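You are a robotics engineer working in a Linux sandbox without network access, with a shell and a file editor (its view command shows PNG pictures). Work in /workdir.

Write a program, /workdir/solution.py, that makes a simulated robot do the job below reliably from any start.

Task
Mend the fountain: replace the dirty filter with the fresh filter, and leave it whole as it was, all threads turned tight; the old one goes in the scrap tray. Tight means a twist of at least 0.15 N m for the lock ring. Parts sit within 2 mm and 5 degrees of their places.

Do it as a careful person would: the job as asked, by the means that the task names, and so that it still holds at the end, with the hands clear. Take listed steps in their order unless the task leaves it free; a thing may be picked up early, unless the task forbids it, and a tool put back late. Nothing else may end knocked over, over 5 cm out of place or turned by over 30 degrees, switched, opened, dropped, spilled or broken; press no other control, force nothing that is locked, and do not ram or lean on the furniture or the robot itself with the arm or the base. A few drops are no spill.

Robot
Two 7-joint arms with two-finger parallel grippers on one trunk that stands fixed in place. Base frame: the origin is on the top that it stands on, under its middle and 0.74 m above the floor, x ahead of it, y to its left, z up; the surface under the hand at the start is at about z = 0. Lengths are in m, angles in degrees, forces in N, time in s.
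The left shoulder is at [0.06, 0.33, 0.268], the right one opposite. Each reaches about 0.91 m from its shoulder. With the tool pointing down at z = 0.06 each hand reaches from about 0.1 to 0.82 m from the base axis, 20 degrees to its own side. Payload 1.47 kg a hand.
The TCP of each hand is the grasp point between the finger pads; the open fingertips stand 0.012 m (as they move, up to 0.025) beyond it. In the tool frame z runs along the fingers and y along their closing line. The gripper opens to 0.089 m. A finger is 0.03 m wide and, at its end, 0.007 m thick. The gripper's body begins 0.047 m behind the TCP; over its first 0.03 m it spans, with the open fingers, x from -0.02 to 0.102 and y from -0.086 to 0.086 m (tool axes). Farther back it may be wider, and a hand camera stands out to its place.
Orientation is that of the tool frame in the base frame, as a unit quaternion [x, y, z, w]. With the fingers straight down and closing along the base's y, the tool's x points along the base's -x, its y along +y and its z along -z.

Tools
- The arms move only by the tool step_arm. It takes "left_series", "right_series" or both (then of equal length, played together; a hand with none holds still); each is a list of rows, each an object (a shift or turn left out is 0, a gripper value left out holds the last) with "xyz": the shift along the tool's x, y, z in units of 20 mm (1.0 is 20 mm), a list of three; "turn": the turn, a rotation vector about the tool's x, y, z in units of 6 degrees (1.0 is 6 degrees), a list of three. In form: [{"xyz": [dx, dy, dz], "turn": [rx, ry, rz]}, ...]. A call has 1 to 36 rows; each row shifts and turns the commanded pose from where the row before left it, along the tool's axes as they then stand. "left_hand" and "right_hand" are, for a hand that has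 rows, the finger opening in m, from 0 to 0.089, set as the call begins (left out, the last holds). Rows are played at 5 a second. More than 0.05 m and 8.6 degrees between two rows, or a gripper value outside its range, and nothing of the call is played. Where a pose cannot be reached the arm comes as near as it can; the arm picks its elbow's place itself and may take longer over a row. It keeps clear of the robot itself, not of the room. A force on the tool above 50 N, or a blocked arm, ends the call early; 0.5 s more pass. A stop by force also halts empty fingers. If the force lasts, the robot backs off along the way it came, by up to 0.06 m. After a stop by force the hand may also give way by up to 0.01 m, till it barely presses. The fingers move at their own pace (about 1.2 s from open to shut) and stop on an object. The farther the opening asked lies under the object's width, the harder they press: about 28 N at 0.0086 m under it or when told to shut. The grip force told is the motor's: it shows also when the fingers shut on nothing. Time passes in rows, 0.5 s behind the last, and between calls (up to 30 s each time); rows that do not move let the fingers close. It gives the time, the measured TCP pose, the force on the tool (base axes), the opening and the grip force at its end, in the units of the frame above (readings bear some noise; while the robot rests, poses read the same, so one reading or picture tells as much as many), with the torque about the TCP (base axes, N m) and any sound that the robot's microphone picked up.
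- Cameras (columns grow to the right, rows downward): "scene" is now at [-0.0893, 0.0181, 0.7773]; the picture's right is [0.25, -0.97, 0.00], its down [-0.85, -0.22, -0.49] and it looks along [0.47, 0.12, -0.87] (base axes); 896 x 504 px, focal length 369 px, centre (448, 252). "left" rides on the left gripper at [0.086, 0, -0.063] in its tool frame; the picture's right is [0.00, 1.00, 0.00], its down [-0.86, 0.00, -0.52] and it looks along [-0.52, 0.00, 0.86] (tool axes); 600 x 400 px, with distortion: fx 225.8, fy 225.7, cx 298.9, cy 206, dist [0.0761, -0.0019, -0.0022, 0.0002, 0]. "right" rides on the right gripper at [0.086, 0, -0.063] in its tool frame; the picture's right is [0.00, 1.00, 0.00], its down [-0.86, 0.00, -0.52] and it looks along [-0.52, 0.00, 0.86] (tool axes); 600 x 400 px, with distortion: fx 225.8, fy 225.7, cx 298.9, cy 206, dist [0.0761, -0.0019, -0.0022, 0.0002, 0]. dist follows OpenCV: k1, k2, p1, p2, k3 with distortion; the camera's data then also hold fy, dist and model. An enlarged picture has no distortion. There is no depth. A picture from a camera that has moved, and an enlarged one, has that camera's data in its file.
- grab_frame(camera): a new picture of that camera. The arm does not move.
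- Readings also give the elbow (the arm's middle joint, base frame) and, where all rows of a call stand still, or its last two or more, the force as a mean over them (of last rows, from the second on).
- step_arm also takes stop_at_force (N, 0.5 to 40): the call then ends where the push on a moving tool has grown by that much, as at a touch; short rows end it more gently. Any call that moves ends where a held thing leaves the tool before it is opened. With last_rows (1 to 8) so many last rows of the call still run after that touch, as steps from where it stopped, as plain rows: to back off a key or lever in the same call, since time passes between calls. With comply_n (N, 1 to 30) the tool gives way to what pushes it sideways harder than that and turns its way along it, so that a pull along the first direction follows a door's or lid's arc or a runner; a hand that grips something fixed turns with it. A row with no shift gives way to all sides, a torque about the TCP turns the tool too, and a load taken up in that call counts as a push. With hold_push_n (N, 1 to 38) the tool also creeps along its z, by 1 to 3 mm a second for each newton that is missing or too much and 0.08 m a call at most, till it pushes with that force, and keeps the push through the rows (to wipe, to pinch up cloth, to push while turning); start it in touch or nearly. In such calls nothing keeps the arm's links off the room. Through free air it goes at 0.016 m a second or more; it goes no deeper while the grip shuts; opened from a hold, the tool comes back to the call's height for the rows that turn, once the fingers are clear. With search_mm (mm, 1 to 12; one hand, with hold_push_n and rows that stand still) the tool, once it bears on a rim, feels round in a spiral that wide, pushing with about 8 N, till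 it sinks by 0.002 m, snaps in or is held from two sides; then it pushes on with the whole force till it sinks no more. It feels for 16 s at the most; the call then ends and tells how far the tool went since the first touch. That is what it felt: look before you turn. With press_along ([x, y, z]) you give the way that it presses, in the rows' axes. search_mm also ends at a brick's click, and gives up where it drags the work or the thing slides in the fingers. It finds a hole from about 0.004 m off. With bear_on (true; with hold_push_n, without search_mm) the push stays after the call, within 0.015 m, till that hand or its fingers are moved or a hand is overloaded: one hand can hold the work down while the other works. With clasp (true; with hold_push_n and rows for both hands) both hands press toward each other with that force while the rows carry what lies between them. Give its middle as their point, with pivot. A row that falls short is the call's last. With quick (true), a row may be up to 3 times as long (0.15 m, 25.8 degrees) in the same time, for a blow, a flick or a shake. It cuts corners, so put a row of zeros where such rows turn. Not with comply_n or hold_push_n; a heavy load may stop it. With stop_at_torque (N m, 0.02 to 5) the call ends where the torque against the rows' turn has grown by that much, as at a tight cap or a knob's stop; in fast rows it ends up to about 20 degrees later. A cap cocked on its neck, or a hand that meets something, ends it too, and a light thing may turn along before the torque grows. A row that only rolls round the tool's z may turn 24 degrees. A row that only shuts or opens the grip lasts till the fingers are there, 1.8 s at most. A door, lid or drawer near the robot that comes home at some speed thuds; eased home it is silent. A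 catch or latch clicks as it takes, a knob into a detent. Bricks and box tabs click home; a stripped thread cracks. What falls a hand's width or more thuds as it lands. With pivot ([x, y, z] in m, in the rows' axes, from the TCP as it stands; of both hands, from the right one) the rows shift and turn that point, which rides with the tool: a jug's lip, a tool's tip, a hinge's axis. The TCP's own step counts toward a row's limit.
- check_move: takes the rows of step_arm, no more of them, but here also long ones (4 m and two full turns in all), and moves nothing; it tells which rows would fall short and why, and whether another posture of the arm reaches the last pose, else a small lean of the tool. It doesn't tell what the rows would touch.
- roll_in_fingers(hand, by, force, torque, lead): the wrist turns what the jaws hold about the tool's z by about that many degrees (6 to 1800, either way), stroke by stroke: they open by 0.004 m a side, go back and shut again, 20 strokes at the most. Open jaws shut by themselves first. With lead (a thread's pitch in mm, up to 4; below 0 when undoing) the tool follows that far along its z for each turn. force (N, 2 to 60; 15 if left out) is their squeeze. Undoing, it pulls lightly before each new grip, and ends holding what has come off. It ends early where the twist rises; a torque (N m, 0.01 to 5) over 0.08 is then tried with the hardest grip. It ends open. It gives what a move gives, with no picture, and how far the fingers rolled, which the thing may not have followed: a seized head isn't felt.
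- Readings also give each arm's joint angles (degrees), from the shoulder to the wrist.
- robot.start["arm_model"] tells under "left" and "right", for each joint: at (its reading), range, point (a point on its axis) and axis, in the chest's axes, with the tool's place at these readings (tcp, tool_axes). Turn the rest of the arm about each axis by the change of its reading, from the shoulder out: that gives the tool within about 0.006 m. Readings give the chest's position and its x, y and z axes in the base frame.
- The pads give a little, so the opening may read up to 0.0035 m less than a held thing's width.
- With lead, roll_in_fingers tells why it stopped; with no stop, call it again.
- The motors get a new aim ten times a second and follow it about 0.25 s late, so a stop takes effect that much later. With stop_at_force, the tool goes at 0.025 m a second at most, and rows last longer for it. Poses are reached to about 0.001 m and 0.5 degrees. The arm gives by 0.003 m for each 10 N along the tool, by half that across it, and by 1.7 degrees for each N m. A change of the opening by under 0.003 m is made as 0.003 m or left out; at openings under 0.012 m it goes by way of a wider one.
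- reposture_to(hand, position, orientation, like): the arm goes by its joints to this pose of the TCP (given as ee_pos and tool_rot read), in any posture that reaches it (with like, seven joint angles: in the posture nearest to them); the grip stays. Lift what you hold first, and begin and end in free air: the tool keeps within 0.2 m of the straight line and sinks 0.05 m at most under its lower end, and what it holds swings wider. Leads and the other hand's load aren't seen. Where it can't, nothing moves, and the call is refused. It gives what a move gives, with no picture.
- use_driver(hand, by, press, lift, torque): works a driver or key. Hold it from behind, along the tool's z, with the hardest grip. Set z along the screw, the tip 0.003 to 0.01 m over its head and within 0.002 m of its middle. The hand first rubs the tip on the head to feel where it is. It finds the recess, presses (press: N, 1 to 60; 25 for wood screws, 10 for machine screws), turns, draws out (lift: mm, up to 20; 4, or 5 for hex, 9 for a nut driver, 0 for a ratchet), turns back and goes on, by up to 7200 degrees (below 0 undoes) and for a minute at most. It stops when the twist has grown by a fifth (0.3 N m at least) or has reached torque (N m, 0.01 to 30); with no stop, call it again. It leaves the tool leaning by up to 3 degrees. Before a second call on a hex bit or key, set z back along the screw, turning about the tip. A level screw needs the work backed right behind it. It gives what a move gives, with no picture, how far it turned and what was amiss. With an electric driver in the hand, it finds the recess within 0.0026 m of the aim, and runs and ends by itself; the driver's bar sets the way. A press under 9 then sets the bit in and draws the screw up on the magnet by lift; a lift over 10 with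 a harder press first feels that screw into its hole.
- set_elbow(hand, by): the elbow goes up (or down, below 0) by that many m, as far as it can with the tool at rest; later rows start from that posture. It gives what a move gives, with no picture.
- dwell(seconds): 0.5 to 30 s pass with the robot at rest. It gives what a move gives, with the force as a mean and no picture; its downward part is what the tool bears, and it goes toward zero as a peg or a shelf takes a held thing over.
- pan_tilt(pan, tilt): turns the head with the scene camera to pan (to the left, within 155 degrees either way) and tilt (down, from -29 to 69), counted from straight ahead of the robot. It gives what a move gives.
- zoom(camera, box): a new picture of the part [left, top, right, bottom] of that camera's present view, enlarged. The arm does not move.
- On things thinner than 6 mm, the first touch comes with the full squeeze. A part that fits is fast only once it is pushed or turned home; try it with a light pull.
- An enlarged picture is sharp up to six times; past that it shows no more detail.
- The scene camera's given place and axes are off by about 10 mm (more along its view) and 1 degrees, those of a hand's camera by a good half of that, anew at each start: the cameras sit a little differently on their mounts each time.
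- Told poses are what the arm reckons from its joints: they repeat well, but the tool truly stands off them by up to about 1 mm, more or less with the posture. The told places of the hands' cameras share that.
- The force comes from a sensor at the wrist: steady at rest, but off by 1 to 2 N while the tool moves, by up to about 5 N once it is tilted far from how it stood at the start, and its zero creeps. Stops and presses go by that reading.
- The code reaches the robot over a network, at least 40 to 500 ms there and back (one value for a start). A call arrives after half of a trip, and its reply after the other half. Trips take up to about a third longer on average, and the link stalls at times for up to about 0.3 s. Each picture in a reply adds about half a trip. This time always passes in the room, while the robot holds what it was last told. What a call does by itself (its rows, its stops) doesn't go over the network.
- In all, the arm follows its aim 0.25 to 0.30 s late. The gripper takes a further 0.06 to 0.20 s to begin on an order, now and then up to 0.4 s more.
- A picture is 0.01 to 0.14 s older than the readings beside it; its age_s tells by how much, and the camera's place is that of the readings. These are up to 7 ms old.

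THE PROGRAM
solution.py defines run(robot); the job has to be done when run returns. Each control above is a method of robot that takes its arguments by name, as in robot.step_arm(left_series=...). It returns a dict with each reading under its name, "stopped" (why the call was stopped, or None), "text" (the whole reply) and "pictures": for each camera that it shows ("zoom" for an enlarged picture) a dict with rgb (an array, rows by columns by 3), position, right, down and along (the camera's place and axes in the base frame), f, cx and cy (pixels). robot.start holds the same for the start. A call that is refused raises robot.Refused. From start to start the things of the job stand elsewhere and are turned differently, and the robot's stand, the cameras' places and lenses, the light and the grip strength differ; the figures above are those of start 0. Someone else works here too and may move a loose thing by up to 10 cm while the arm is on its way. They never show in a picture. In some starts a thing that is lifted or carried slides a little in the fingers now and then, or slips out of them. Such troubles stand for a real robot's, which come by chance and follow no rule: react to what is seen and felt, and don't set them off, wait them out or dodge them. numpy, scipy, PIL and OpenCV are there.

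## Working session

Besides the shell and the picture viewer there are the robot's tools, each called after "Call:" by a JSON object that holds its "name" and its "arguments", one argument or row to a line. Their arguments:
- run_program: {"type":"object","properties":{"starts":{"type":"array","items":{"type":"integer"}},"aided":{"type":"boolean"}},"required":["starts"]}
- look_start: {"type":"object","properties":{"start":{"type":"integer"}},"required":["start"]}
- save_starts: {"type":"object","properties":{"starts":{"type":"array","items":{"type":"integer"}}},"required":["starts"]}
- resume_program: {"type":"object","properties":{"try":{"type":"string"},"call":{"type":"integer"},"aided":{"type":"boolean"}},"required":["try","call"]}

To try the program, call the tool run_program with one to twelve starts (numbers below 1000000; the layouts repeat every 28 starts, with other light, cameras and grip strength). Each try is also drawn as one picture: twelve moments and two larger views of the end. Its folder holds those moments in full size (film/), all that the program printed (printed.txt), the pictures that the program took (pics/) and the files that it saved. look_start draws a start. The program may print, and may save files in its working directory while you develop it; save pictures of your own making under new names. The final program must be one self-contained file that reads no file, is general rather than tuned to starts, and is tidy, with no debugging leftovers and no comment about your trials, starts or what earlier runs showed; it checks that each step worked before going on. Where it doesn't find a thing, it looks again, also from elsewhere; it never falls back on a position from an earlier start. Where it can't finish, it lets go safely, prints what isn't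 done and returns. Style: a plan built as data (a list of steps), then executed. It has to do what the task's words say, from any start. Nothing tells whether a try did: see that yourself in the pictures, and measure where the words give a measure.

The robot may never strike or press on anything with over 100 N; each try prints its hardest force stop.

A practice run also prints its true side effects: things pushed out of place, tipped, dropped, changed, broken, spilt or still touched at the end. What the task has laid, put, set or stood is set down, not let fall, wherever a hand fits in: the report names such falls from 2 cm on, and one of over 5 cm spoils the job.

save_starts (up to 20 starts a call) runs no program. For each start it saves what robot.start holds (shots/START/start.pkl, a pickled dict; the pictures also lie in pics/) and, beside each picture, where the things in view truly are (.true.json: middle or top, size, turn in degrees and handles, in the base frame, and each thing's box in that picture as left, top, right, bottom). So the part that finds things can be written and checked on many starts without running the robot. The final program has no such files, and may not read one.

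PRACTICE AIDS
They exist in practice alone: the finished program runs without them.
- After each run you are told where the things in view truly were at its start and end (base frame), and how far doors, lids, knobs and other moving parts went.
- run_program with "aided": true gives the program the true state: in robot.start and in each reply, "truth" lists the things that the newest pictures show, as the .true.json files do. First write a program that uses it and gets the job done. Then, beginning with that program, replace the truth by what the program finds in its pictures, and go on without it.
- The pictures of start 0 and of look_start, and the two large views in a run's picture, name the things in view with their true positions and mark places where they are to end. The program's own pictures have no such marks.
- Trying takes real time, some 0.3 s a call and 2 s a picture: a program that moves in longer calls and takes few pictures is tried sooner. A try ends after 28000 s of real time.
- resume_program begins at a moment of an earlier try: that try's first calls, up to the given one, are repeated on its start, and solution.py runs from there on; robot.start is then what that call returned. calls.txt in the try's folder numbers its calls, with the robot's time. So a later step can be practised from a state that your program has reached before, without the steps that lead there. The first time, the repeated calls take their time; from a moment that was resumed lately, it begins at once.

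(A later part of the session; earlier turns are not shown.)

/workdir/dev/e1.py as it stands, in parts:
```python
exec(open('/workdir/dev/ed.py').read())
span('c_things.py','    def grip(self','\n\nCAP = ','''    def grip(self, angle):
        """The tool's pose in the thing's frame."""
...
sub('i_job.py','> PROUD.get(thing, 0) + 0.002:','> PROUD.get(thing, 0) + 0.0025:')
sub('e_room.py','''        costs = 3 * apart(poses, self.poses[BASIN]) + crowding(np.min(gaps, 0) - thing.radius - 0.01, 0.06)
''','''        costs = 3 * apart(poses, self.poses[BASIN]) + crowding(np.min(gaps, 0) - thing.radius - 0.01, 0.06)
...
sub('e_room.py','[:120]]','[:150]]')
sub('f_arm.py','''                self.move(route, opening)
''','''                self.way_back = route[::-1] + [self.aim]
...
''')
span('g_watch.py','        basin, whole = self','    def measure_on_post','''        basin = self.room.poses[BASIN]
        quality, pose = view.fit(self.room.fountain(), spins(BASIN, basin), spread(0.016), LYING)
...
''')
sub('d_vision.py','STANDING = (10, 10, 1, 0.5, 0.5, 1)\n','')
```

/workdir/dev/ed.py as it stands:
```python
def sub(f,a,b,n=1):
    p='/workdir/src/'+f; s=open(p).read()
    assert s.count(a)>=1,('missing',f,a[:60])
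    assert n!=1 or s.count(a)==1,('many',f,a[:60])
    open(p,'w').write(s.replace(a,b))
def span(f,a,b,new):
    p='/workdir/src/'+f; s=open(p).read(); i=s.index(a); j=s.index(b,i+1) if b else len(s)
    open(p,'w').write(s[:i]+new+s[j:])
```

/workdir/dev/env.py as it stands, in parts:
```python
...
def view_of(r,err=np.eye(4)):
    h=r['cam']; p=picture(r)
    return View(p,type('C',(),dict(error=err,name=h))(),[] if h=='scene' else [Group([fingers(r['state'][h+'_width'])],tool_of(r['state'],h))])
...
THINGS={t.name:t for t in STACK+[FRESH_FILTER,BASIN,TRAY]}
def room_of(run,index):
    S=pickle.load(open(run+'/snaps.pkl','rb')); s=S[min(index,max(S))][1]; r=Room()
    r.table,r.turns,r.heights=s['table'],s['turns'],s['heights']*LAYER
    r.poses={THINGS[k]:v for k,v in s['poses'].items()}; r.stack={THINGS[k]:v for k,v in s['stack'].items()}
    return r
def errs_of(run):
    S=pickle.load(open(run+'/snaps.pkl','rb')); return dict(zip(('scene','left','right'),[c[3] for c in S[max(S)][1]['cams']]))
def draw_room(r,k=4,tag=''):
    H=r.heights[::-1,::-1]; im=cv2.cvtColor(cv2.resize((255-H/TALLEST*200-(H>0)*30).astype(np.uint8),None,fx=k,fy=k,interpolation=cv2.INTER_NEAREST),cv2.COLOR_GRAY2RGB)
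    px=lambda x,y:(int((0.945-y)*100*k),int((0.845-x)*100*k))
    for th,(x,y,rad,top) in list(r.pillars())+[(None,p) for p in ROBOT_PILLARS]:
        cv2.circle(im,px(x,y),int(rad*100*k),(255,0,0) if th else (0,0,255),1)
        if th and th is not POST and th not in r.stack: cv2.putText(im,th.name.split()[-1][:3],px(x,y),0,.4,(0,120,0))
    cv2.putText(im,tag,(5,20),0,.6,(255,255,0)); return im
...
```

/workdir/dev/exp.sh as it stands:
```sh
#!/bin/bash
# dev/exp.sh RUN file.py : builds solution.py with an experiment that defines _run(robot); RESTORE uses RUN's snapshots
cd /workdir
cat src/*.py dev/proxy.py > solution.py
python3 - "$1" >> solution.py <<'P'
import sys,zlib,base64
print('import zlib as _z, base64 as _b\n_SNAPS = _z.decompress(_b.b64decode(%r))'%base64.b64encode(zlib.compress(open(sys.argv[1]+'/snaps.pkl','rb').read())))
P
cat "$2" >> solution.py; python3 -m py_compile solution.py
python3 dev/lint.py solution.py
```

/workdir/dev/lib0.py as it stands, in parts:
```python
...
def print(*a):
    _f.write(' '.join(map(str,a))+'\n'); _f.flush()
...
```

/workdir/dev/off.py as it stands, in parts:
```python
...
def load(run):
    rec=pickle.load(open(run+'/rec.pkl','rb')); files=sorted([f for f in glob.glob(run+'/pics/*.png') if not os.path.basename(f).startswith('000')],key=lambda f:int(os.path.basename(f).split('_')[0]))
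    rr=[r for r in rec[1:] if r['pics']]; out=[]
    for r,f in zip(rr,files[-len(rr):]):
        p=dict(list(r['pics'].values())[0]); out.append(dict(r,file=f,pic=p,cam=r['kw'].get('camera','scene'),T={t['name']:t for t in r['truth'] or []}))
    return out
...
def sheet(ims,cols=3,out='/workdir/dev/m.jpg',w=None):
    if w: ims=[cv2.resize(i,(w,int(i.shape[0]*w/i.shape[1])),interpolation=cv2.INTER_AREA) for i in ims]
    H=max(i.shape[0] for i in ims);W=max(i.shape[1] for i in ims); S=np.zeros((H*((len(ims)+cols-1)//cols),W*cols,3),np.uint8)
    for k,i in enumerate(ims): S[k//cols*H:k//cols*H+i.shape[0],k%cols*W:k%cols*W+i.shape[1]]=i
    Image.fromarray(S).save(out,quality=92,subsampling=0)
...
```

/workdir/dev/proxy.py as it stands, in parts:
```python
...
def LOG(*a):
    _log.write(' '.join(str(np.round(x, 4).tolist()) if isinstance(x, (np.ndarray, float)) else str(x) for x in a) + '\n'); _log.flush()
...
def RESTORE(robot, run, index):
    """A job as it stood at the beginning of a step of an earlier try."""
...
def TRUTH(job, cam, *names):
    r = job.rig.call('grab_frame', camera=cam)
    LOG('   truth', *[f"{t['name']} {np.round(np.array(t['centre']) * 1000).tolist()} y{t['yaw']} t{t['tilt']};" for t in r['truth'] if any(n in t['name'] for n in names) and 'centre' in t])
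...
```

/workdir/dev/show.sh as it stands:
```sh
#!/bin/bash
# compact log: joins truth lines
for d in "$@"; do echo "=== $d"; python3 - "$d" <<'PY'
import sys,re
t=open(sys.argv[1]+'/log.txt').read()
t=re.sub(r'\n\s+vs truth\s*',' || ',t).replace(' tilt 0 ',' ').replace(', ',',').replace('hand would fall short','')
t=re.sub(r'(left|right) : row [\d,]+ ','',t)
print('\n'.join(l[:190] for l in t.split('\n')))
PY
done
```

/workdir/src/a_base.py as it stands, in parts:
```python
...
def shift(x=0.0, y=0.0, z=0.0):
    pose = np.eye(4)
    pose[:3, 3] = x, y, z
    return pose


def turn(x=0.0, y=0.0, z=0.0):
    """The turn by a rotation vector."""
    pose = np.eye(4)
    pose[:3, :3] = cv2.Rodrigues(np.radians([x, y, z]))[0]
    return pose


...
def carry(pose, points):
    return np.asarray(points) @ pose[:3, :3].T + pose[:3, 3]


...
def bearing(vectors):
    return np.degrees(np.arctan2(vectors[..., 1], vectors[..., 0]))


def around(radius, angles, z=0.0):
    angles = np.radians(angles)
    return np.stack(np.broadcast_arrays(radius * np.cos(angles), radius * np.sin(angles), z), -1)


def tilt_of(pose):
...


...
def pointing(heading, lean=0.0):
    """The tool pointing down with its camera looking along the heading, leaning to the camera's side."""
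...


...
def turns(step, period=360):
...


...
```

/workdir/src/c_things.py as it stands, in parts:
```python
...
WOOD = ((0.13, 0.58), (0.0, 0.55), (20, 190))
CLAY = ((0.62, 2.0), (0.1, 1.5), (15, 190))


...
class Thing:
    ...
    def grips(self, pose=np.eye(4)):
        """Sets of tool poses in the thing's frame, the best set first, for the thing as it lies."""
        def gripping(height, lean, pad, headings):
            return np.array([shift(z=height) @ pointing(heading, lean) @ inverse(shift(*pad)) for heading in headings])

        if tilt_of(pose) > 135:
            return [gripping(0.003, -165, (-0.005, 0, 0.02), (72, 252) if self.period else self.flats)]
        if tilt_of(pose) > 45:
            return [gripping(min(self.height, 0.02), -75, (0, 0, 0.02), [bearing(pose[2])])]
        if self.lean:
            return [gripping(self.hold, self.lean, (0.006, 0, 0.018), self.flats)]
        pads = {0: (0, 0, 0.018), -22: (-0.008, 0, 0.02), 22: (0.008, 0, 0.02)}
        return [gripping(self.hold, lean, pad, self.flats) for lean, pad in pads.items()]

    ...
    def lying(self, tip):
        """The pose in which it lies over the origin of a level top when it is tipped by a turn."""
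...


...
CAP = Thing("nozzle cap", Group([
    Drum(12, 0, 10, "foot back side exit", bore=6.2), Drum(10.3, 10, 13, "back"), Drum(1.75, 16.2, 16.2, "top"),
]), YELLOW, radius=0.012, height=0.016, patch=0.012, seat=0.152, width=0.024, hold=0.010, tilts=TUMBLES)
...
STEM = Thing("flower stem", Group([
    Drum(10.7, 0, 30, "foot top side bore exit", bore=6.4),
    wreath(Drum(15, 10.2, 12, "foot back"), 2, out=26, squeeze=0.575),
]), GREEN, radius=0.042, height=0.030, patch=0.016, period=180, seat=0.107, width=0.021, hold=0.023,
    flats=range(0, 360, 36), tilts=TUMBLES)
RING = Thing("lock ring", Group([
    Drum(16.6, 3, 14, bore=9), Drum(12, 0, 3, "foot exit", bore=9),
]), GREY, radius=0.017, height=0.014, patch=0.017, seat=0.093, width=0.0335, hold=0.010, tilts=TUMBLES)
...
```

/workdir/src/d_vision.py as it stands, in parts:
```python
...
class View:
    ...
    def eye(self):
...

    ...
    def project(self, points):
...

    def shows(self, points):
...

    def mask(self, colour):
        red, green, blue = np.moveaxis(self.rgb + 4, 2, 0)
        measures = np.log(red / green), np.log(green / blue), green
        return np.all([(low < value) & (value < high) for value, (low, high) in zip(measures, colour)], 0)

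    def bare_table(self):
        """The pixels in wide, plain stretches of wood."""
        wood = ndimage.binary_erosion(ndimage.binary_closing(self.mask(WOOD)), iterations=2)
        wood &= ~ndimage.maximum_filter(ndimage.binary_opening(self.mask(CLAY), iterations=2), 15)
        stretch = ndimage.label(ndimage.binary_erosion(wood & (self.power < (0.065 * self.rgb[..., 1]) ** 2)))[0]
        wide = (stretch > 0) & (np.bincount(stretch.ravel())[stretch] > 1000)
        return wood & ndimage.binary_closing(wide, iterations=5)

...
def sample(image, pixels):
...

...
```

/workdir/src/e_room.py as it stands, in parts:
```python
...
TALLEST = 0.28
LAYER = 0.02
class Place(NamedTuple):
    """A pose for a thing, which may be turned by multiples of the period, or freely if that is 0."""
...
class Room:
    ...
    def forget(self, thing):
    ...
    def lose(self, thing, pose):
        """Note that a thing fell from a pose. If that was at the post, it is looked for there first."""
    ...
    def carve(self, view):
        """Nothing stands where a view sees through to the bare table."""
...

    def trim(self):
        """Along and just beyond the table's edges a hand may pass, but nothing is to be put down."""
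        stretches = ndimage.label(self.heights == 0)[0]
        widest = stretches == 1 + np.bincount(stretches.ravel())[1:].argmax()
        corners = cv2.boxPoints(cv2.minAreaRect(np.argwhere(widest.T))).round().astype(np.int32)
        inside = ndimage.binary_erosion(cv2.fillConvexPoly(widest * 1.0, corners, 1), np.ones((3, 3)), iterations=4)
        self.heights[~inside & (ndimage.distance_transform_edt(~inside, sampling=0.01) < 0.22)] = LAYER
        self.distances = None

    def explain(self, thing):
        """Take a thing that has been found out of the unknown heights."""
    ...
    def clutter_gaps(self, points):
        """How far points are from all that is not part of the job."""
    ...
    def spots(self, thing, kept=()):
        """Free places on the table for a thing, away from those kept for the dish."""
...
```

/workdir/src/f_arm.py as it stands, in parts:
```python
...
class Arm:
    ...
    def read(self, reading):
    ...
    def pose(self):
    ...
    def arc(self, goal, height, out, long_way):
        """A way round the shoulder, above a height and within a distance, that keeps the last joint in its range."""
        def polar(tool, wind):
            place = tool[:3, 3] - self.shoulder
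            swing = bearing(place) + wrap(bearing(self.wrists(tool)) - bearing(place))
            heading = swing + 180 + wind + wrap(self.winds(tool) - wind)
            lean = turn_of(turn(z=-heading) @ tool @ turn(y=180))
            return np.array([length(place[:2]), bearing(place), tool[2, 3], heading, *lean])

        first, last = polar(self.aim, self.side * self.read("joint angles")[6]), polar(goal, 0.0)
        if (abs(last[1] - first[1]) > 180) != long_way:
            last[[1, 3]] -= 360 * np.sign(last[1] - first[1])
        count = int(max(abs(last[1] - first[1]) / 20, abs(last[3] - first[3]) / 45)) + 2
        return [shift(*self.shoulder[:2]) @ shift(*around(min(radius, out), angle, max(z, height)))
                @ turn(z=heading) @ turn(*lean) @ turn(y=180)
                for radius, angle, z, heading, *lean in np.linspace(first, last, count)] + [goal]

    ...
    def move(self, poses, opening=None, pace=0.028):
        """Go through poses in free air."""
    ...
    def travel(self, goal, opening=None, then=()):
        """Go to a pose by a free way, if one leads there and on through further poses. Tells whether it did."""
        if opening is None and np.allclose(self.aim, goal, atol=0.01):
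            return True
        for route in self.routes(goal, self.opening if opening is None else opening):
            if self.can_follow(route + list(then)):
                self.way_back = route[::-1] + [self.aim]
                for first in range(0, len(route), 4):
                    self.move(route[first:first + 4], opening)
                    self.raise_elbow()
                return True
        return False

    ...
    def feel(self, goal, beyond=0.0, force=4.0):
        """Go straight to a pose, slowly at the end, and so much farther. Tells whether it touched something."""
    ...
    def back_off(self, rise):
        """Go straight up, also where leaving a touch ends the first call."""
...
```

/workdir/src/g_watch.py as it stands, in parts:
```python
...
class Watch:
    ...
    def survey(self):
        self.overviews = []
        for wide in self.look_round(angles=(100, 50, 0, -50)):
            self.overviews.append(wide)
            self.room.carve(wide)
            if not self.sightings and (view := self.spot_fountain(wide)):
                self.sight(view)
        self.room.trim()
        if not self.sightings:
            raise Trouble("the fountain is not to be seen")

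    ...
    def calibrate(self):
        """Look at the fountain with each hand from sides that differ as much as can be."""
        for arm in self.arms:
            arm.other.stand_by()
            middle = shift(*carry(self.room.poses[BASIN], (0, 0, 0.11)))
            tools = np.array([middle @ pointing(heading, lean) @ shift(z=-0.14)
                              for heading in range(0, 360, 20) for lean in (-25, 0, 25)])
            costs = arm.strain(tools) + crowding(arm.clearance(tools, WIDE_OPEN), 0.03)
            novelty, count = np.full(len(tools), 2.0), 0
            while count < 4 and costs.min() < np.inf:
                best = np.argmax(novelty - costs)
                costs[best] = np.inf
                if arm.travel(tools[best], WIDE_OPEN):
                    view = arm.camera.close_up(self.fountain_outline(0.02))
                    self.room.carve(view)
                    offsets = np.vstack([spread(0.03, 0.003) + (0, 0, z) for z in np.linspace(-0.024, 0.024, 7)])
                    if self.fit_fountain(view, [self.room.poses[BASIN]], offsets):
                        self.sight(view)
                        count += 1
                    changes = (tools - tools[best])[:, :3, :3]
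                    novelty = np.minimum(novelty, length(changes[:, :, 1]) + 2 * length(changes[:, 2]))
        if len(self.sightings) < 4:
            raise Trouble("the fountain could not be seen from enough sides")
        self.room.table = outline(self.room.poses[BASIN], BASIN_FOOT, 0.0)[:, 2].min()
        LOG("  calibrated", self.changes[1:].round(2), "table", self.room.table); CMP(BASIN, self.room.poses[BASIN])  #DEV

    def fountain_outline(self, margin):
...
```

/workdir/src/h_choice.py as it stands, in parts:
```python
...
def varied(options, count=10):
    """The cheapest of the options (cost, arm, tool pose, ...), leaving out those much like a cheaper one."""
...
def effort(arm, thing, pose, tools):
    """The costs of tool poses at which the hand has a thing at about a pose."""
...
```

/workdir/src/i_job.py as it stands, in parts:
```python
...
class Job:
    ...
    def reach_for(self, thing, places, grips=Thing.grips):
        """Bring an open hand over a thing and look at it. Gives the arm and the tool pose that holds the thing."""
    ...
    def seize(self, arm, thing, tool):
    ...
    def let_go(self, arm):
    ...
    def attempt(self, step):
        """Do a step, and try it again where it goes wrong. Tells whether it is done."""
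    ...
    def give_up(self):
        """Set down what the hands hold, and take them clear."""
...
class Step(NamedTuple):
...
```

```bash
cd /workdir && python3 - <<'P'
import sys; sys.path.insert(0,'dev')
from ed import *
span('c_things.py','        if tilt_of(pose) > 135:','        if self.lean:','''        if tilt_of(pose) > 135:
            tools = gripping(0.002, -155, (self.width / 2 - 0.017, 0, 0.02), (72, 252) if self.period else self.flats)
            return [tools[(pose @ tools)[:, 2, 2] < -0.85]]
        if tilt_of(pose) > 45:
            return [gripping(max(self.height, 0.016), -65, (0, 0, 0.02), [bearing(pose[2])])]
''')
sub('f_arm.py','''                for first in range(0, len(route), 4):
                    self.move(route[first:first + 4], opening)
''','''                leg = 4 if all(tilt_of(tool) > 130 for tool in route) else 1
                for first in range(0, len(route), leg):
                    self.move(route[first:first + leg], opening)
''')
sub('f_arm.py',"        count = int(max(abs(last[1] - first[1]) / 20, abs(last[3] - first[3]) / 45)) + 2",
"        count = int(max(np.abs(last - first) / (1, 20, 1, 45, 20, 20, 20))) + 2")
P
python3 - <<'P'
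exec(open('/workdir/dev/env.py').read())
for th in (CAP,RING,STEM):
  for tilt in (90,160,180):
    for ax in ('x','y'):
      P=th.lying(turn(**{ax:tilt})); G=th.grips(P)[0]; T=P@G
      if not len(G): print(th.name,tilt,ax,'none'); continue
      low=min(carry(t,[(x,0,.025) for x in(-.015,.015)])[:,2].min() for t in T)
      g=G[0]; land=th.lying(turn(*-90*g[:3,1])) if g[2,2]>0 else np.eye(4); L=land@g
      print(th.name,tilt,ax,len(G),'pick lean',round(180-tilt_of(T[0])),'low',round(low*1000,1),'| land lean',round(180-tilt_of(L)),(carry(L,[(-.015,0,.025),(-.052,0,-.073)])[:,2]*1000).round(1))
P
```

```text
nozzle cap 90 x 1 pick lean 25 low 1.1 | land lean 65 [0.3 8.2]
nozzle cap 90 y 1 pick lean 25 low 1.1 | land lean 65 [0.3 8.2]
nozzle cap 160 x 13 pick lean 32 low 1.7 | land lean 65 [0.8 8.7]
nozzle cap 160 y 13 pick lean 32 low 1.7 | land lean 65 [0.8 8.7]
nozzle cap 180 x 24 pick lean 25 low 1.2 | land lean 65 [0.8 8.7]
nozzle cap 180 y 24 pick lean 25 low 1.2 | land lean 65 [0.8 8.7]
lock ring 90 x 1 pick lean 25 low 5.7 | land lean 65 [0.3 8.2]
lock ring 90 y 1 pick lean 25 low 5.7 | land lean 65 [0.3 8.2]
lock ring 160 x 13 pick lean 32 low 6.6 | land lean 65 [1.1 9. ]
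lock ring 160 y 13 pick lean 32 low 6.6 | land lean 65 [1.1 9. ]
lock ring 180 x 24 pick lean 25 low 1.0 | land lean 65 [1.1 9. ]
lock ring 180 y 24 pick lean 25 low 1.0 | land lean 65 [1.1 9. ]
flower stem 90 x 1 pick lean 25 low -0.2 | land lean 65 [14.3 22.2]
flower stem 90 y 1 pick lean 25 low 30.1 | land lean 65 [14.3 22.2]
flower stem 160 x 1 pick lean 8 low 22.8 | land lean 65 [ 7.6 15.5]
flower stem 160 y 1 pick lean 26 low 19.0 | land lean 65 [ 7.6 15.5]
flower stem 180 x 2 pick lean 25 low 14.4 | land lean 65 [ 7.6 15.5]
flower stem 180 y 2 pick lean 25 low 14.4 | land lean 65 [ 7.6 15.5]
```

```bash
cd /workdir && python3 - <<'P'
import sys; sys.path.insert(0,'dev')
from ed import *
sub('c_things.py',"            return [tools[(pose @ tools)[:, 2, 2] < -0.85]]\n","""            downward = -(pose @ tools)[:, 2, 2]
            return [tools[downward >= min(0.85, downward.max())]]
""")
P
cat > dev/x.py <<'P'
def _run(robot):
    job = RESTORE(robot, None, 10); room = job.room
    for thing, lean in ((RING, 45), (STEM, 25), (CAP, 45), (RING, 25)):
        LOG('==== tip', thing.name, lean, PROXY.n)
        pose = room.poses[thing]
        G = np.array([shift(z=thing.hold + .002) @ pointing(h, lean) @ shift(-.008, 0, -.02) for h in thing.flats])
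        arm, tool = job.reach_for(thing, [Place(pose)], lambda t, p: [G])
        job.seize(arm, thing, tool); arm.back_off(0.06); room.forget(thing)
        opts = []
        for place in room.spots(thing):
            tools = place.pose @ shift(z=0.045) @ turns(15) @ pointing(0, -65 if lean < 30 else -82)
            opts += zip(place.cost + effort(arm, thing, place.pose, tools), repeat(arm), tools)
        for _, tool in varied(opts):
            if arm.travel(shift(z=0.05) @ tool, then=[tool]): break
        else: return LOG('no way')
        arm.feel(tool, beyond=0.03, force=3.0); P = arm.load_pose; job.let_go(arm); room.lose(thing, P)
        TRUTH(job, arm.name, thing.name)
        n = PROXY.n; ok = job.attempt(Step('park', Job.park, [thing])); LOG('==== park', thing.name, n, ok)
        TRUTH(job, 'scene', thing.name)
        if not ok: job.give_up()
P
dev/exp.sh runs/035_start15 dev/x.py
```

```text
(no output)
```

Call:
{"name": "resume_program", "arguments": {
  "try": "035_start15",
  "call": 195,
  "aided": true
}}

```text
start 15: the program crashed; ended at 527 s after 5 calls; force stops 1, the hardest at 50 N; side effects: spare pot1 is still touched; picture: runs/040_start15/film.png
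truly, at the start (base frame, m): fountain basin middle [0.276, 0.12, 0.077], turned -128.0 degrees; drinking dish middle [0.276, 0.12, 0.078], turned -128.0 degrees; fresh filter middle [0.287, -0.188, 0.008], turned -94.0 degrees; flower stem middle [0.276, 0.12, 0.119], turned -128.0 degrees; petal ring middle [0.276, 0.12, 0.141], turned -128.0 degrees; lock ring middle [0.276, 0.12, 0.097], turned -128.0 degrees; nozzle cap middle [0.276, 0.12, 0.157], turned -128.0 degrees; scrap top [0.327, 0.368, 0.001], turned -99.0 degrees; fountain leaflet middle [0.551, 0.028, 0.13], turned -103.0 degrees; scrap tray middle [0.327, 0.368, 0.008], turned -99.0 degrees; clay flowerpot middle [0.44, 0.604, 0.05], turned -99.0 degrees
truly, at the end (base frame, m): fountain basin middle [0.276, 0.12, 0.077], turned -128.0 degrees; drinking dish middle [0.181, 0.58, 0.008], turned -45.0 degrees; fresh filter middle [0.287, -0.188, 0.008], turned -94.0 degrees; flower stem middle [0.479, -0.501, 0.012], turned 165.0 degrees; petal ring middle [0.18, -0.05, 0.004], turned -75.0 degrees; lock ring middle [0.51, 0.46, 0.004], turned -1.0 degrees; nozzle cap middle [0.3, -0.049, 0.005], turned 118.0 degrees; dirty filter middle [0.276, 0.12, 0.06], turned -128.0 degrees; scrap top [0.327, 0.368, 0.001], turned -99.0 degrees; clay flowerpot middle [0.654, 0.418, 0.06], turned -99.0 degrees; clay flowerpot middle [0.44, 0.604, 0.05], turned -99.0 degrees; scrap tray middle [0.327, 0.368, 0.008], turned -99.0 degrees; fountain leaflet middle [0.551, 0.028, 0.13], turned -103.0 degrees
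Traceback (most recent call last):
  File "solution.py", line 1593, in run
    try: _run(PROXY)
         ~~~~^^^^^^^
  File "solution.py", line 1635, in _run
    arm, tool = job.reach_for(thing, [Place(pose)], lambda t, p: [G])
                ~~~~~~~~~~~~~^^^^^^^^^^^^^^^^^^^^^^^^^^^^^^^^^^^^^^^^
  File "solution.py", line 1238, in reach_for
    arm, tool = self.approach(thing, options, rise(self.room, thing, guess), thing.width + GAPE)
                ~~~~~~~~~~~~~^^^^^^^^^^^^^^^^^^^^^^^^^^^^^^^^^^^^^^^^^^^^^^^^^^^^^^^^^^^^^^^^^^^
  File "solution.py", line 1226, in approach
    if arm.travel(lift @ tool, opening, then=[tool]):
       ~~~~~~~~~~^^^^^^^^^^^^^^^^^^^^^^^^^^^^^^^^^^^
  File "solution.py", line 864, in travel
    self.move(route[first:first + leg], opening)
    ~~~~~~~~~^^^^^^^^^^^^^^^^^^^^^^^^^^^^^^^^^^^
  File "solution.py", line 851, in move
    raise Trouble(f"the {self.name} arm did not get through")
<run_path>.Trouble: the left arm did not get through
```

```bash
cd /workdir && dev/show.sh runs/040_start15 | cut -c1-140
```

```text
=== runs/040_start15
==== tip lock ring 45 0
  holds lock ring [('l',3.2,-120)] 6
  STOPPED [5] stopped in row 10 (left hand): the force on the tool passed its limit at 50 N (the readings are from after the stop); the comm
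Traceback (most recent call last):
  File "solution.py",line 1593,in run
    try: _run(PROXY)
         ~~~~^^^^^^^
  File "solution.py",line 1635,in _run
    arm,tool = job.reach_for(thing,[Place(pose)],lambda t,p: [G])
                ~~~~~~~~~~~~~^^^^^^^^^^^^^^^^^^^^^^^^^^^^^^^^^^^^^^^^
  File "solution.py",line 1238,in reach_for
    arm,tool = self.approach(thing,options,rise(self.room,thing,guess),thing.width + GAPE)
                ~~~~~~~~~~~~~^^^^^^^^^^^^^^^^^^^^^^^^^^^^^^^^^^^^^^^^^^^^^^^^^^^^^^^^^^^^^^^^^^^
  File "solution.py",line 1226,in approach
    if arm.travel(lift @ tool,opening,then=[tool]):
       ~~~~~~~~~~^^^^^^^^^^^^^^^^^^^^^^^^^^^^^^^^^^^
  File "solution.py",line 864,in travel
    self.move(route[first:first + leg],opening)
    ~~~~~~~~~^^^^^^^^^^^^^^^^^^^^^^^^^^^^^^^^^^^
  File "solution.py",line 851,in move
    raise Trouble(f"the {self.name} arm did not get through")
<run_path>.Trouble: the left arm did not get through

real 6 cpu 0 {'check_move': [2,0.4],'step_arm': [3,5.1]}
```

```bash
cd /workdir && cat > dev/pots.py <<'P'
exec(open('/workdir/dev/env.py').read())
def others(run):
    T={}
    for r in pickle.load(open(run+'/rec.pkl','rb')):
        for t in r['truth'] or []:
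            if t['name'] in('clay flowerpot','steel cat dish','fountain leaflet') or t['name'] not in list(THINGS)+['fountain basin','scrap']:
                if 'centre' in t: T.setdefault((t['name'],round(t['centre'][0],1),round(t['centre'][1],1)),t)
    return list(T.values())
def rimheights(room,t):
    pts=np.array(t['centre'])+around(t['size'][0]/2-.008,np.arange(0,360,20)); idx=((pts-room.cells[0,0])[:,:2]/.01).round().astype(int)
    idx=idx.clip(0,np.array(room.heights.shape)-1)
    return (np.percentile(room.heights[idx[:,0],idx[:,1]],[0,50,100])*100).round().astype(int)
if __name__=='__main__':
  names=set()
  for run in sys.argv[1:]:
    try: room=room_of(run,5)
    except Exception: continue
    O=others(run); names|={t['name'] for t in O}
    print(run[5:],*[f"| {np.round(t['centre'][:2],2)} h{t['size'][2]} {rimheights(room,t)}" for t in O if 'pot' in t['name']])
  print(names, [t for t in O if 'pot' in t['name']][:1])
P
python3 dev/pots.py runs/02[0-9]* runs/03[0-5]*
```

```text
021_start0 | [0.42 0.57] h0.106 [ 0 14 28] | [0.64 0.39] h0.127 [ 0 10 28]
021_start11 | [0.29 0.62] h0.106 [14 20 28] | [0.53 0.47] h0.127 [ 0  0 28]
021_start12 | [0.28 0.5 ] h0.106 [ 2 16 28] | [0.54 0.4 ] h0.127 [ 0 17 28]
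021_start20 | [0.5  0.66] h0.127 [ 0 14 28] | [0.23 0.77] h0.106 [ 0 20 28]
021_start23 | [0.57 0.63] h0.127 [ 0  0 28] | [0.32 0.76] h0.106 [ 0 16 28]
021_start24 | [0.5  0.67] h0.106 [ 0 12 28] | [0.7  0.46] h0.127 [ 0 19 28]
021_start26 | [0.38 0.63] h0.106 [ 0 14 28] | [0.61 0.48] h0.127 [ 0 16 28]
021_start27 | [0.27 0.45] h0.106 [ 0 15 28] | [0.52 0.33] h0.127 [ 0 14 22]
021_start6 | [0.39 0.62] h0.106 [ 0 14 28] | [0.63 0.46] h0.127 [ 0 15 28]
021_start7 | [0.33 0.8 ] h0.106 [ 0 16 28] | [0.57 0.65] h0.127 [ 0 14 28]
021_start8 | [0.46 0.56] h0.106 [ 0 14 24] | [0.67 0.37] h0.127 [ 0 17 28]
021_start9 | [0.51 0.51] h0.127 [ 0 16 22] | [0.27 0.64] h0.106 [14 18 28]
022_start10 | [0.12 0.11] h0.127 [ 0  5 28]
022_start13 | [0.37 0.46] h0.106 [ 0 15 28] | [0.6  0.29] h0.127 [ 0 18 28]
022_start21 | [0.28 0.46] h0.106 [ 0 12 28] | [0.54 0.35] h0.127 [ 0  7 28]
022_start26 | [0.38 0.63] h0.106 [ 0 14 28] | [0.61 0.48] h0.127 [ 0 16 28]
022_start4 | [0.2  0.57] h0.106 [10 14 28] | [0.46 0.47] h0.127 [ 0 14 28]
027_start10 | [0.12 0.11] h0.127 [ 0  5 28]
027_start13 | [0.37 0.46] h0.106 [ 0 15 28] | [0.6  0.29] h0.127 [ 0 19 28]
027_start21 | [0.28 0.46] h0.106 [ 0 12 28] | [0.54 0.35] h0.127 [ 0 10 28]
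027_start26 | [0.38 0.63] h0.106 [ 0 14 28] | [0.61 0.48] h0.127 [ 0 16 28]
027_start4 | [0.2  0.57] h0.106 [ 0 14 28] | [0.46 0.47] h0.127 [ 0 14 28]
031_start10 | [0.12 0.11] h0.127 [ 0  3 24]
031_start13 | [0.37 0.46] h0.106 [ 0 17 28] | [0.6  0.29] h0.127 [ 0 19 28]
031_start14 | [0.3  0.68] h0.106 [ 0 14 22] | [0.55 0.55] h0.127 [ 0 14 28]
031_start15 | [0.44 0.6 ] h0.106 [ 0 16 28] | [0.65 0.42] h0.127 [0 0 8]
031_start16 | [0.4  0.67] h0.106 [ 0 16 28] | [0.63 0.51] h0.127 [ 0 11 28]
031_start17 | [0.34 0.61] h0.106 [ 0 15 28] | [0.59 0.46] h0.127 [ 0  2 28]
031_start18 | [0.33 0.66] h0.106 [ 0 16 22] | [0.58 0.52] h0.127 [ 0 16 28]
031_start19 | [0.56 0.41] h0.127 [ 0  0 28] | [0.33 0.58] h0.106 [ 0 20 28]
031_start22 | [0.59 0.43] h0.127 [ 0  2 28] | [0.35 0.59] h0.106 [14 20 28]
031_start25 | [0.42 0.6 ] h0.106 [ 0  1 28] | [0.65 0.43] h0.127 [ 0  0 28]
031_start3 | [0.43 0.6 ] h0.106 [ 0 16 28] | [0.63 0.39] h0.127 [ 0 28 28]
031_start4 | [0.2  0.57] h0.106 [10 14 28] | [0.46 0.47] h0.127 [ 0 14 28]
032_start10 | [0.12 0.11] h0.127 [ 0  3 24]
032_start13 | [0.37 0.46] h0.106 [ 0 17 28] | [0.6  0.29] h0.127 [ 0 19 28]
032_start21 | [0.28 0.46] h0.106 [ 0 12 28] | [0.54 0.35] h0.127 [ 0  7 28]
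032_start4 | [0.2  0.57] h0.106 [10 14 28] | [0.46 0.47] h0.127 [ 0 14 28]
033_start3 | [0.43 0.6 ] h0.106 [ 0 16 28] | [0.63 0.39] h0.127 [ 0 28 28]
033_start32 | [0.2  0.57] h0.106 [ 0 16 28] | [0.46 0.47] h0.127 [ 0 15 28]
033_start38 | [0.58 0.01] h0.127 [ 0  0 28] | [0.37 0.21] h0.106 [ 0 13 24]
033_start41 | [0.37 0.46] h0.106 [ 0 14 28] | [0.6  0.29] h0.127 [ 0  9 28]
035_start10 | [0.12 0.11] h0.127 [ 0  3 28]
035_start14 | [0.3  0.68] h0.106 [ 0 12 16] | [0.55 0.55] h0.127 [ 0 14 28]
035_start15 | [0.44 0.6 ] h0.106 [ 0 14 28] | [0.65 0.42] h0.127 [0 0 8]
035_start16 | [0.4  0.67] h0.106 [ 0 12 18] | [0.63 0.51] h0.127 [ 0 14 28]
035_start17 | [0.34 0.61] h0.106 [ 0 12 16] | [0.59 0.46] h0.127 [ 0  2 28]
035_start18 | [0.33 0.66] h0.106 [ 0 12 20] | [0.58 0.52] h0.127 [ 0  0 28]
035_start19 | [0.56 0.41] h0.127 [ 0  0 28] | [0.33 0.58] h0.106 [ 0  0 22]
035_start22 | [0.59 0.43] h0.127 [ 0 15 28] | [0.35 0.59] h0.106 [ 0 16 24]
035_start32 | [0.2  0.57] h0.106 [ 0 16 28] | [0.46 0.47] h0.127 [ 0 15 28]
035_start38 | [0.58 0.01] h0.127 [ 0  3 28] | [0.37 0.21] h0.106 [ 0 14 26]
{'fountain leaflet', 'steel cat dish', 'clay flowerpot'} [{'name': 'clay flowerpot', 'centre': [0.577, 0.01, 0.055], 'size': [0.144, 0.14, 0.127], 'yaw': -102.0, 'tilt': 0, 'foot_top_z': [-0.008, 0.119]}]
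```

```bash
cd /workdir && cat > dev/t.py <<'P'
exec(open('/workdir/dev/pots.py').read().split("if __name__")[0])
ims=[]
for run in ('runs/035_start15','runs/035_start19','runs/031_start25'):
    E=errs_of(run); R=[r for r in load(run) if r['n']<=pickle.load(open(run+'/snaps.pkl','rb'))[2][0]]
    pots=[t for t in others(run) if 'pot' in t['name']]; bad=[]
    for r in R:
        v=view_of(r,E[r['cam']]); b=v.bare_table()
        for t in pots:
            h=t['size'][2]; c=np.array(t['centre']); pts=np.vstack([c+around(f*h*(.4+.08*z),np.arange(0,360,15),z*h*.45) for z in(-1,0,1) for f in (.3,.6,.9)])
            s=v.shows(pts)
            if s.sum()>20:
                sh=(sample(b*1.,v.project(pts[s]))>.9).mean()
                if sh>0.03: bad.append((sh,r['n'],v,b,c))
    print(run,[(round(x[0],2),x[1]) for x in bad])
    for sh,n,v,b,c in sorted(bad,key=first_of)[-2:]:
        im=v.rgb.astype(np.uint8); m=im.copy(); m[b]=m[b]//2+(0,100,0); m[v.mask(CLAY)]=(255,0,255); ims+=[im,m]
sheet(ims,4,w=480)
P
python3 dev/t.py
```

```text
runs/035_start15 [(np.float64(0.15), 19)]
runs/035_start19 []
runs/031_start25 []
```

View /workdir/dev/m.jpg

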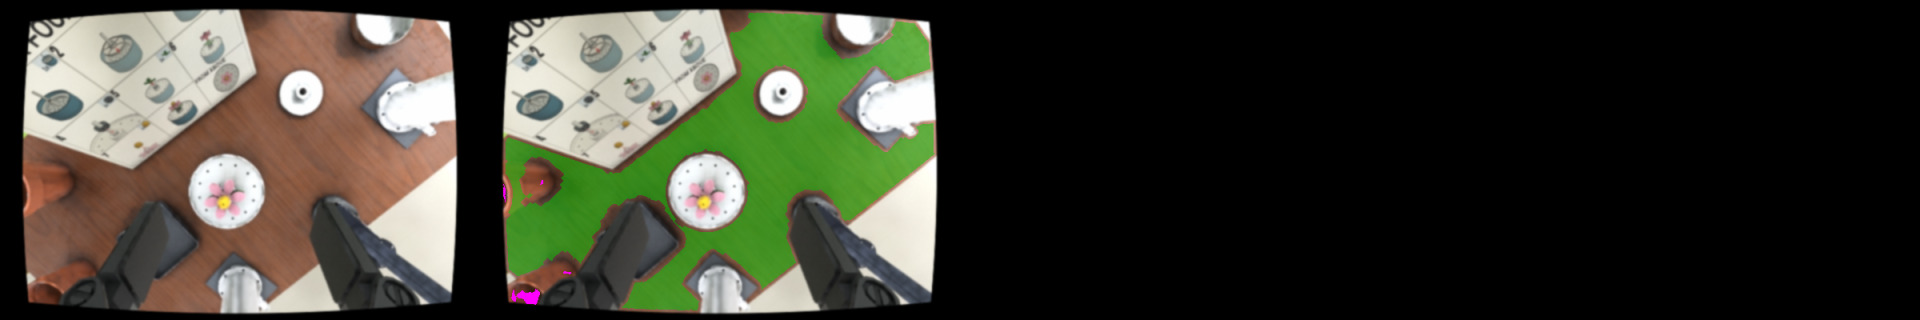

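```bash
cd /workdir && cat > dev/t.py <<'P'
exec(open('/workdir/dev/pots.py').read().split("if __name__")[0])
ims=[]
for run,ns in (('runs/035_start15',(19,15,5)),('runs/035_start19',(19,15,5)),('runs/035_start38',(19,15,5))):
    E=errs_of(run); R=load(run)
    for n in ns:
        r=min(R,key=lambda r:abs(r['n']-n)); v=view_of(r,E[r['cam']]); b=v.bare_table()
        rg=np.log((v.rgb[...,0]+4)/(v.rgb[...,1]+4)); print(run,r['n'],r['cam'],np.percentile(rg[b],[1,10,50,90,99]))
        m=cv2.applyColorMap(((rg-np.median(rg[b]))/.25*127+128).clip(0,255).astype(np.uint8),cv2.COLORMAP_JET)[...,::-1]
        ims+=[np.ascontiguousarray(m)]
sheet(ims,3,w=600)
P
python3 dev/t.py
```

```text
runs/035_start15 19 left [0.23 0.3  0.37 0.42 0.53]
runs/035_start15 16 left [0.24 0.29 0.39 0.43 0.46]
runs/035_start15 6 scene [0.28 0.36 0.42 0.46 0.49]
runs/035_start19 19 left [0.25 0.33 0.39 0.44 0.5 ]
runs/035_start19 16 left [0.24 0.31 0.41 0.46 0.49]
runs/035_start19 6 scene [0.32 0.36 0.43 0.47 0.5 ]
runs/035_start38 18 left [0.28 0.38 0.43 0.47 0.5 ]
runs/035_start38 15 left [0.24 0.31 0.45 0.51 0.55]
runs/035_start38 6 scene [0.3  0.37 0.42 0.45 0.47]
```

View /workdir/dev/m.jpg

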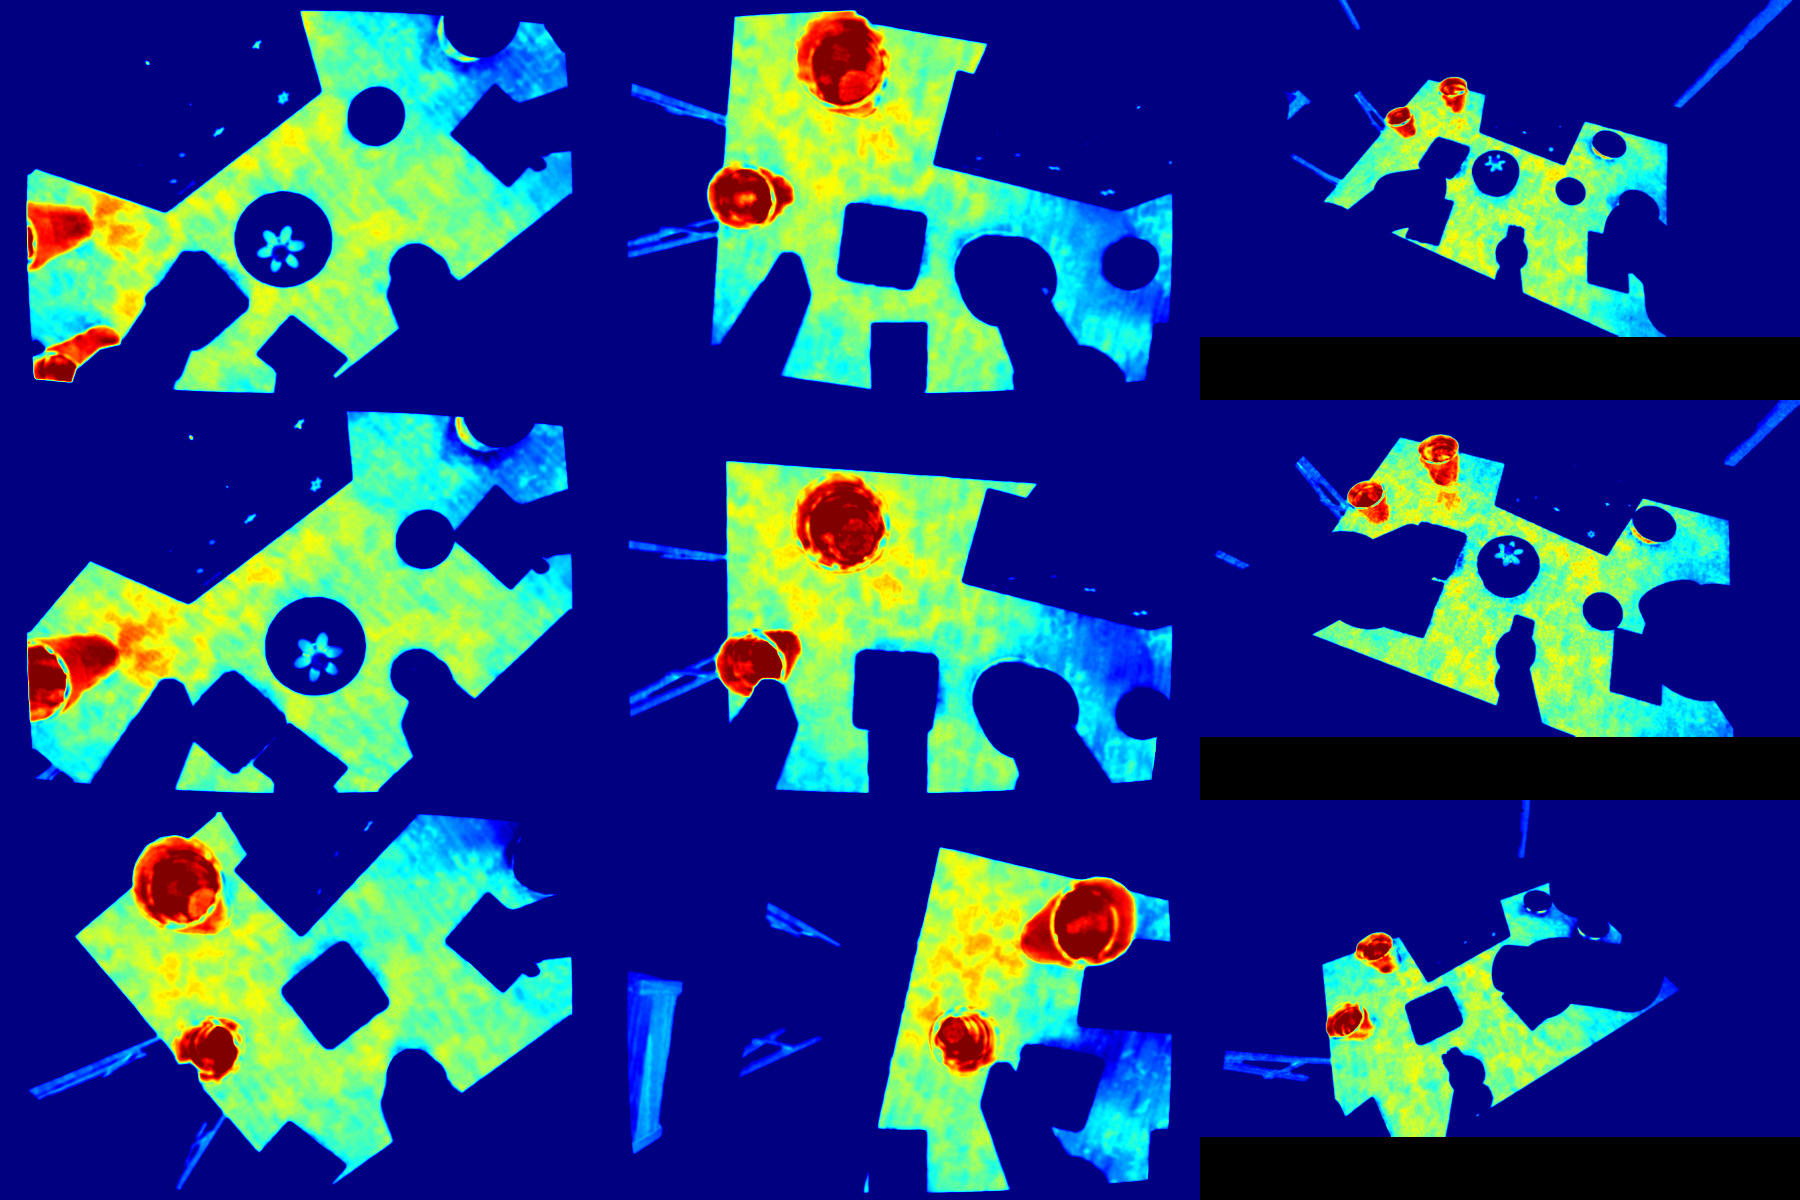

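```bash
cd /workdir && python3 - <<'P'
import sys; sys.path.insert(0,'dev')
from ed import *
span('d_vision.py','    def mask(self','        stretch = ndimage','''    def hues(self):
        red, green, blue = np.moveaxis(self.rgb + 4, 2, 0)
        return np.log(red / green), np.log(green / blue), green

    def mask(self, colour):
        return np.all([(low < value) & (value < high) for value, (low, high) in zip(self.hues(), colour)], 0)

    def bare_table(self):
        """The pixels in wide, plain stretches of wood. Clay pots are a little redder than the wood around them."""
        wood, redness = ndimage.binary_erosion(ndimage.binary_closing(self.mask(WOOD)), iterations=2), self.hues()[0]
        if wood.any():
            clay = ndimage.binary_opening(redness > np.percentile(redness[wood], 75) + 0.1, iterations=2)
            wood &= ~ndimage.maximum_filter(clay, 11)
''')
sub('c_things.py',"CLAY = ((0.62, 2.0), (0.1, 1.5), (15, 190))\n","")
sub('e_room.py','''    def trim(self):
        """Along and just beyond the table's edges a hand may pass, but nothing is to be put down."""
''','''    def chart(self, views):
        """Carve all heights anew. Along and just beyond the table's edges a hand may pass, but put nothing down."""
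        self.heights[:] = TALLEST
        for view in views:
            self.carve(view)
''')
sub('e_room.py','''< 0.22)] = LAYER
        self.distances = None
''','''< 0.22)] = LAYER
        for thing in self.poses:
            self.explain(thing)
''')
sub('g_watch.py',"        self.room.trim()\n","        self.room.chart(self.overviews)\n")
sub('g_watch.py',"""BASIN_FOOT, 0.0)[:, 2].min()
""","""BASIN_FOOT, 0.0)[:, 2].min()
        self.room.chart(self.overviews + [view for view, _ in self.sightings])
""")
P
cat > dev/pots2.py <<'P'
exec(open('/workdir/dev/pots.py').read().split("if __name__")[0])
from multiprocessing import Pool
def one(run):
    try: old=room_of(run,2); S=pickle.load(open(run+'/snaps.pkl','rb')); E=errs_of(run); R=[r for r in load(run) if r['n']<=S[2][0]]
    except Exception as e: return None
    room=room_of(run,2); room.chart([view_of(r,E[r['cam']]) for r in R]); s=run[5:]
    for t in others(run):
        if 'pot' in t['name']:
            h=t['size'][2]; pts=np.array(t['centre'])+around(h*.47,np.arange(0,360,10),h/2)
            s+=f" | {old.clutter_gaps(pts).max()*1000:3.0f} -> {room.clutter_gaps(pts).max()*1000:3.0f}"
    return s+f"  free {(old.heights==0).sum()} -> {(room.heights==0).sum()}", draw_room(room,2,run[5:])
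runs={r.split('_')[1]:r for r in sys.argv[1:]}.values()
with Pool(4) as p: out=[o for o in p.map(one,runs) if o]
print('\n'.join(o[0] for o in out)); sheet([o[1] for o in out],5)
P
time python3 dev/pots2.py runs/021* runs/03[1-5]*
```

```text
021_start0 |   8 ->   3 |  24 ->  11  free 7057 -> 5877
021_start11 |   2 ->   4 |  32 ->   9  free 7283 -> 5881
021_start12 |   3 ->   3 |   2 ->   3  free 7124 -> 5817
021_start20 |  13 ->   8 |   8 ->   4  free 7288 -> 5841
021_start23 |  25 ->   5 |  19 ->   2  free 7673 -> 6123
021_start24 |  25 ->   6 |  22 ->   7  free 7394 -> 5756
021_start26 |  22 ->   1 |  21 ->   6  free 7408 -> 5932
021_start27 |   9 ->   2 |   7 ->   5  free 7274 -> 5734
021_start6 |  28 ->   3 |  24 ->   4  free 7224 -> 5967
021_start7 |  11 ->   6 |  15 ->   5  free 7217 -> 6052
021_start8 |  15 ->   6 |  11 ->   9  free 7421 -> 5816
021_start9 |   8 ->   5 |   6 ->   0  free 7240 -> 5636
035_start10 |  69 ->  25  free 5092 -> 4574
032_start13 |   6 ->   0 |   8 ->   4  free 7095 -> 5979
035_start14 |  24 ->   2 |  10 ->   8  free 6310 -> 5975
035_start15 |   7 ->   3 |  63 ->  10  free 6419 -> 6233
035_start16 |  16 ->   3 |  17 ->   8  free 6645 -> 6395
035_start17 |  16 ->   7 |  17 ->   8  free 6698 -> 6018
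035_start18 |   6 ->   2 |  90 ->   6  free 6264 -> 5949
035_start19 |  11 ->   5 |  12 ->   3  free 6580 -> 6028
035_start22 |   8 ->   3 |   4 ->  10  free 6347 -> 6045
031_start25 |  20 ->   6 |  24 ->   6  free 7612 -> 5951
033_start3 |  10 ->   4 |  10 ->   8  free 7178 -> 5540
032_start4 |   1 ->   1 |  10 ->   5  free 7241 -> 5639
032_start21 |  15 ->   2 |  14 ->   9  free 7297 -> 5957
035_start32 |   7 ->   2 |   4 ->   4  free 6231 -> 5983
035_start38 |  12 ->  14 |  16 ->  12  free 6880 -> 6688
033_start41 |  11 ->  10 |  19 ->   4  free 7481 -> 6052
real	0m16.017s
user	0m30.013s
sys	0m0.948s
```

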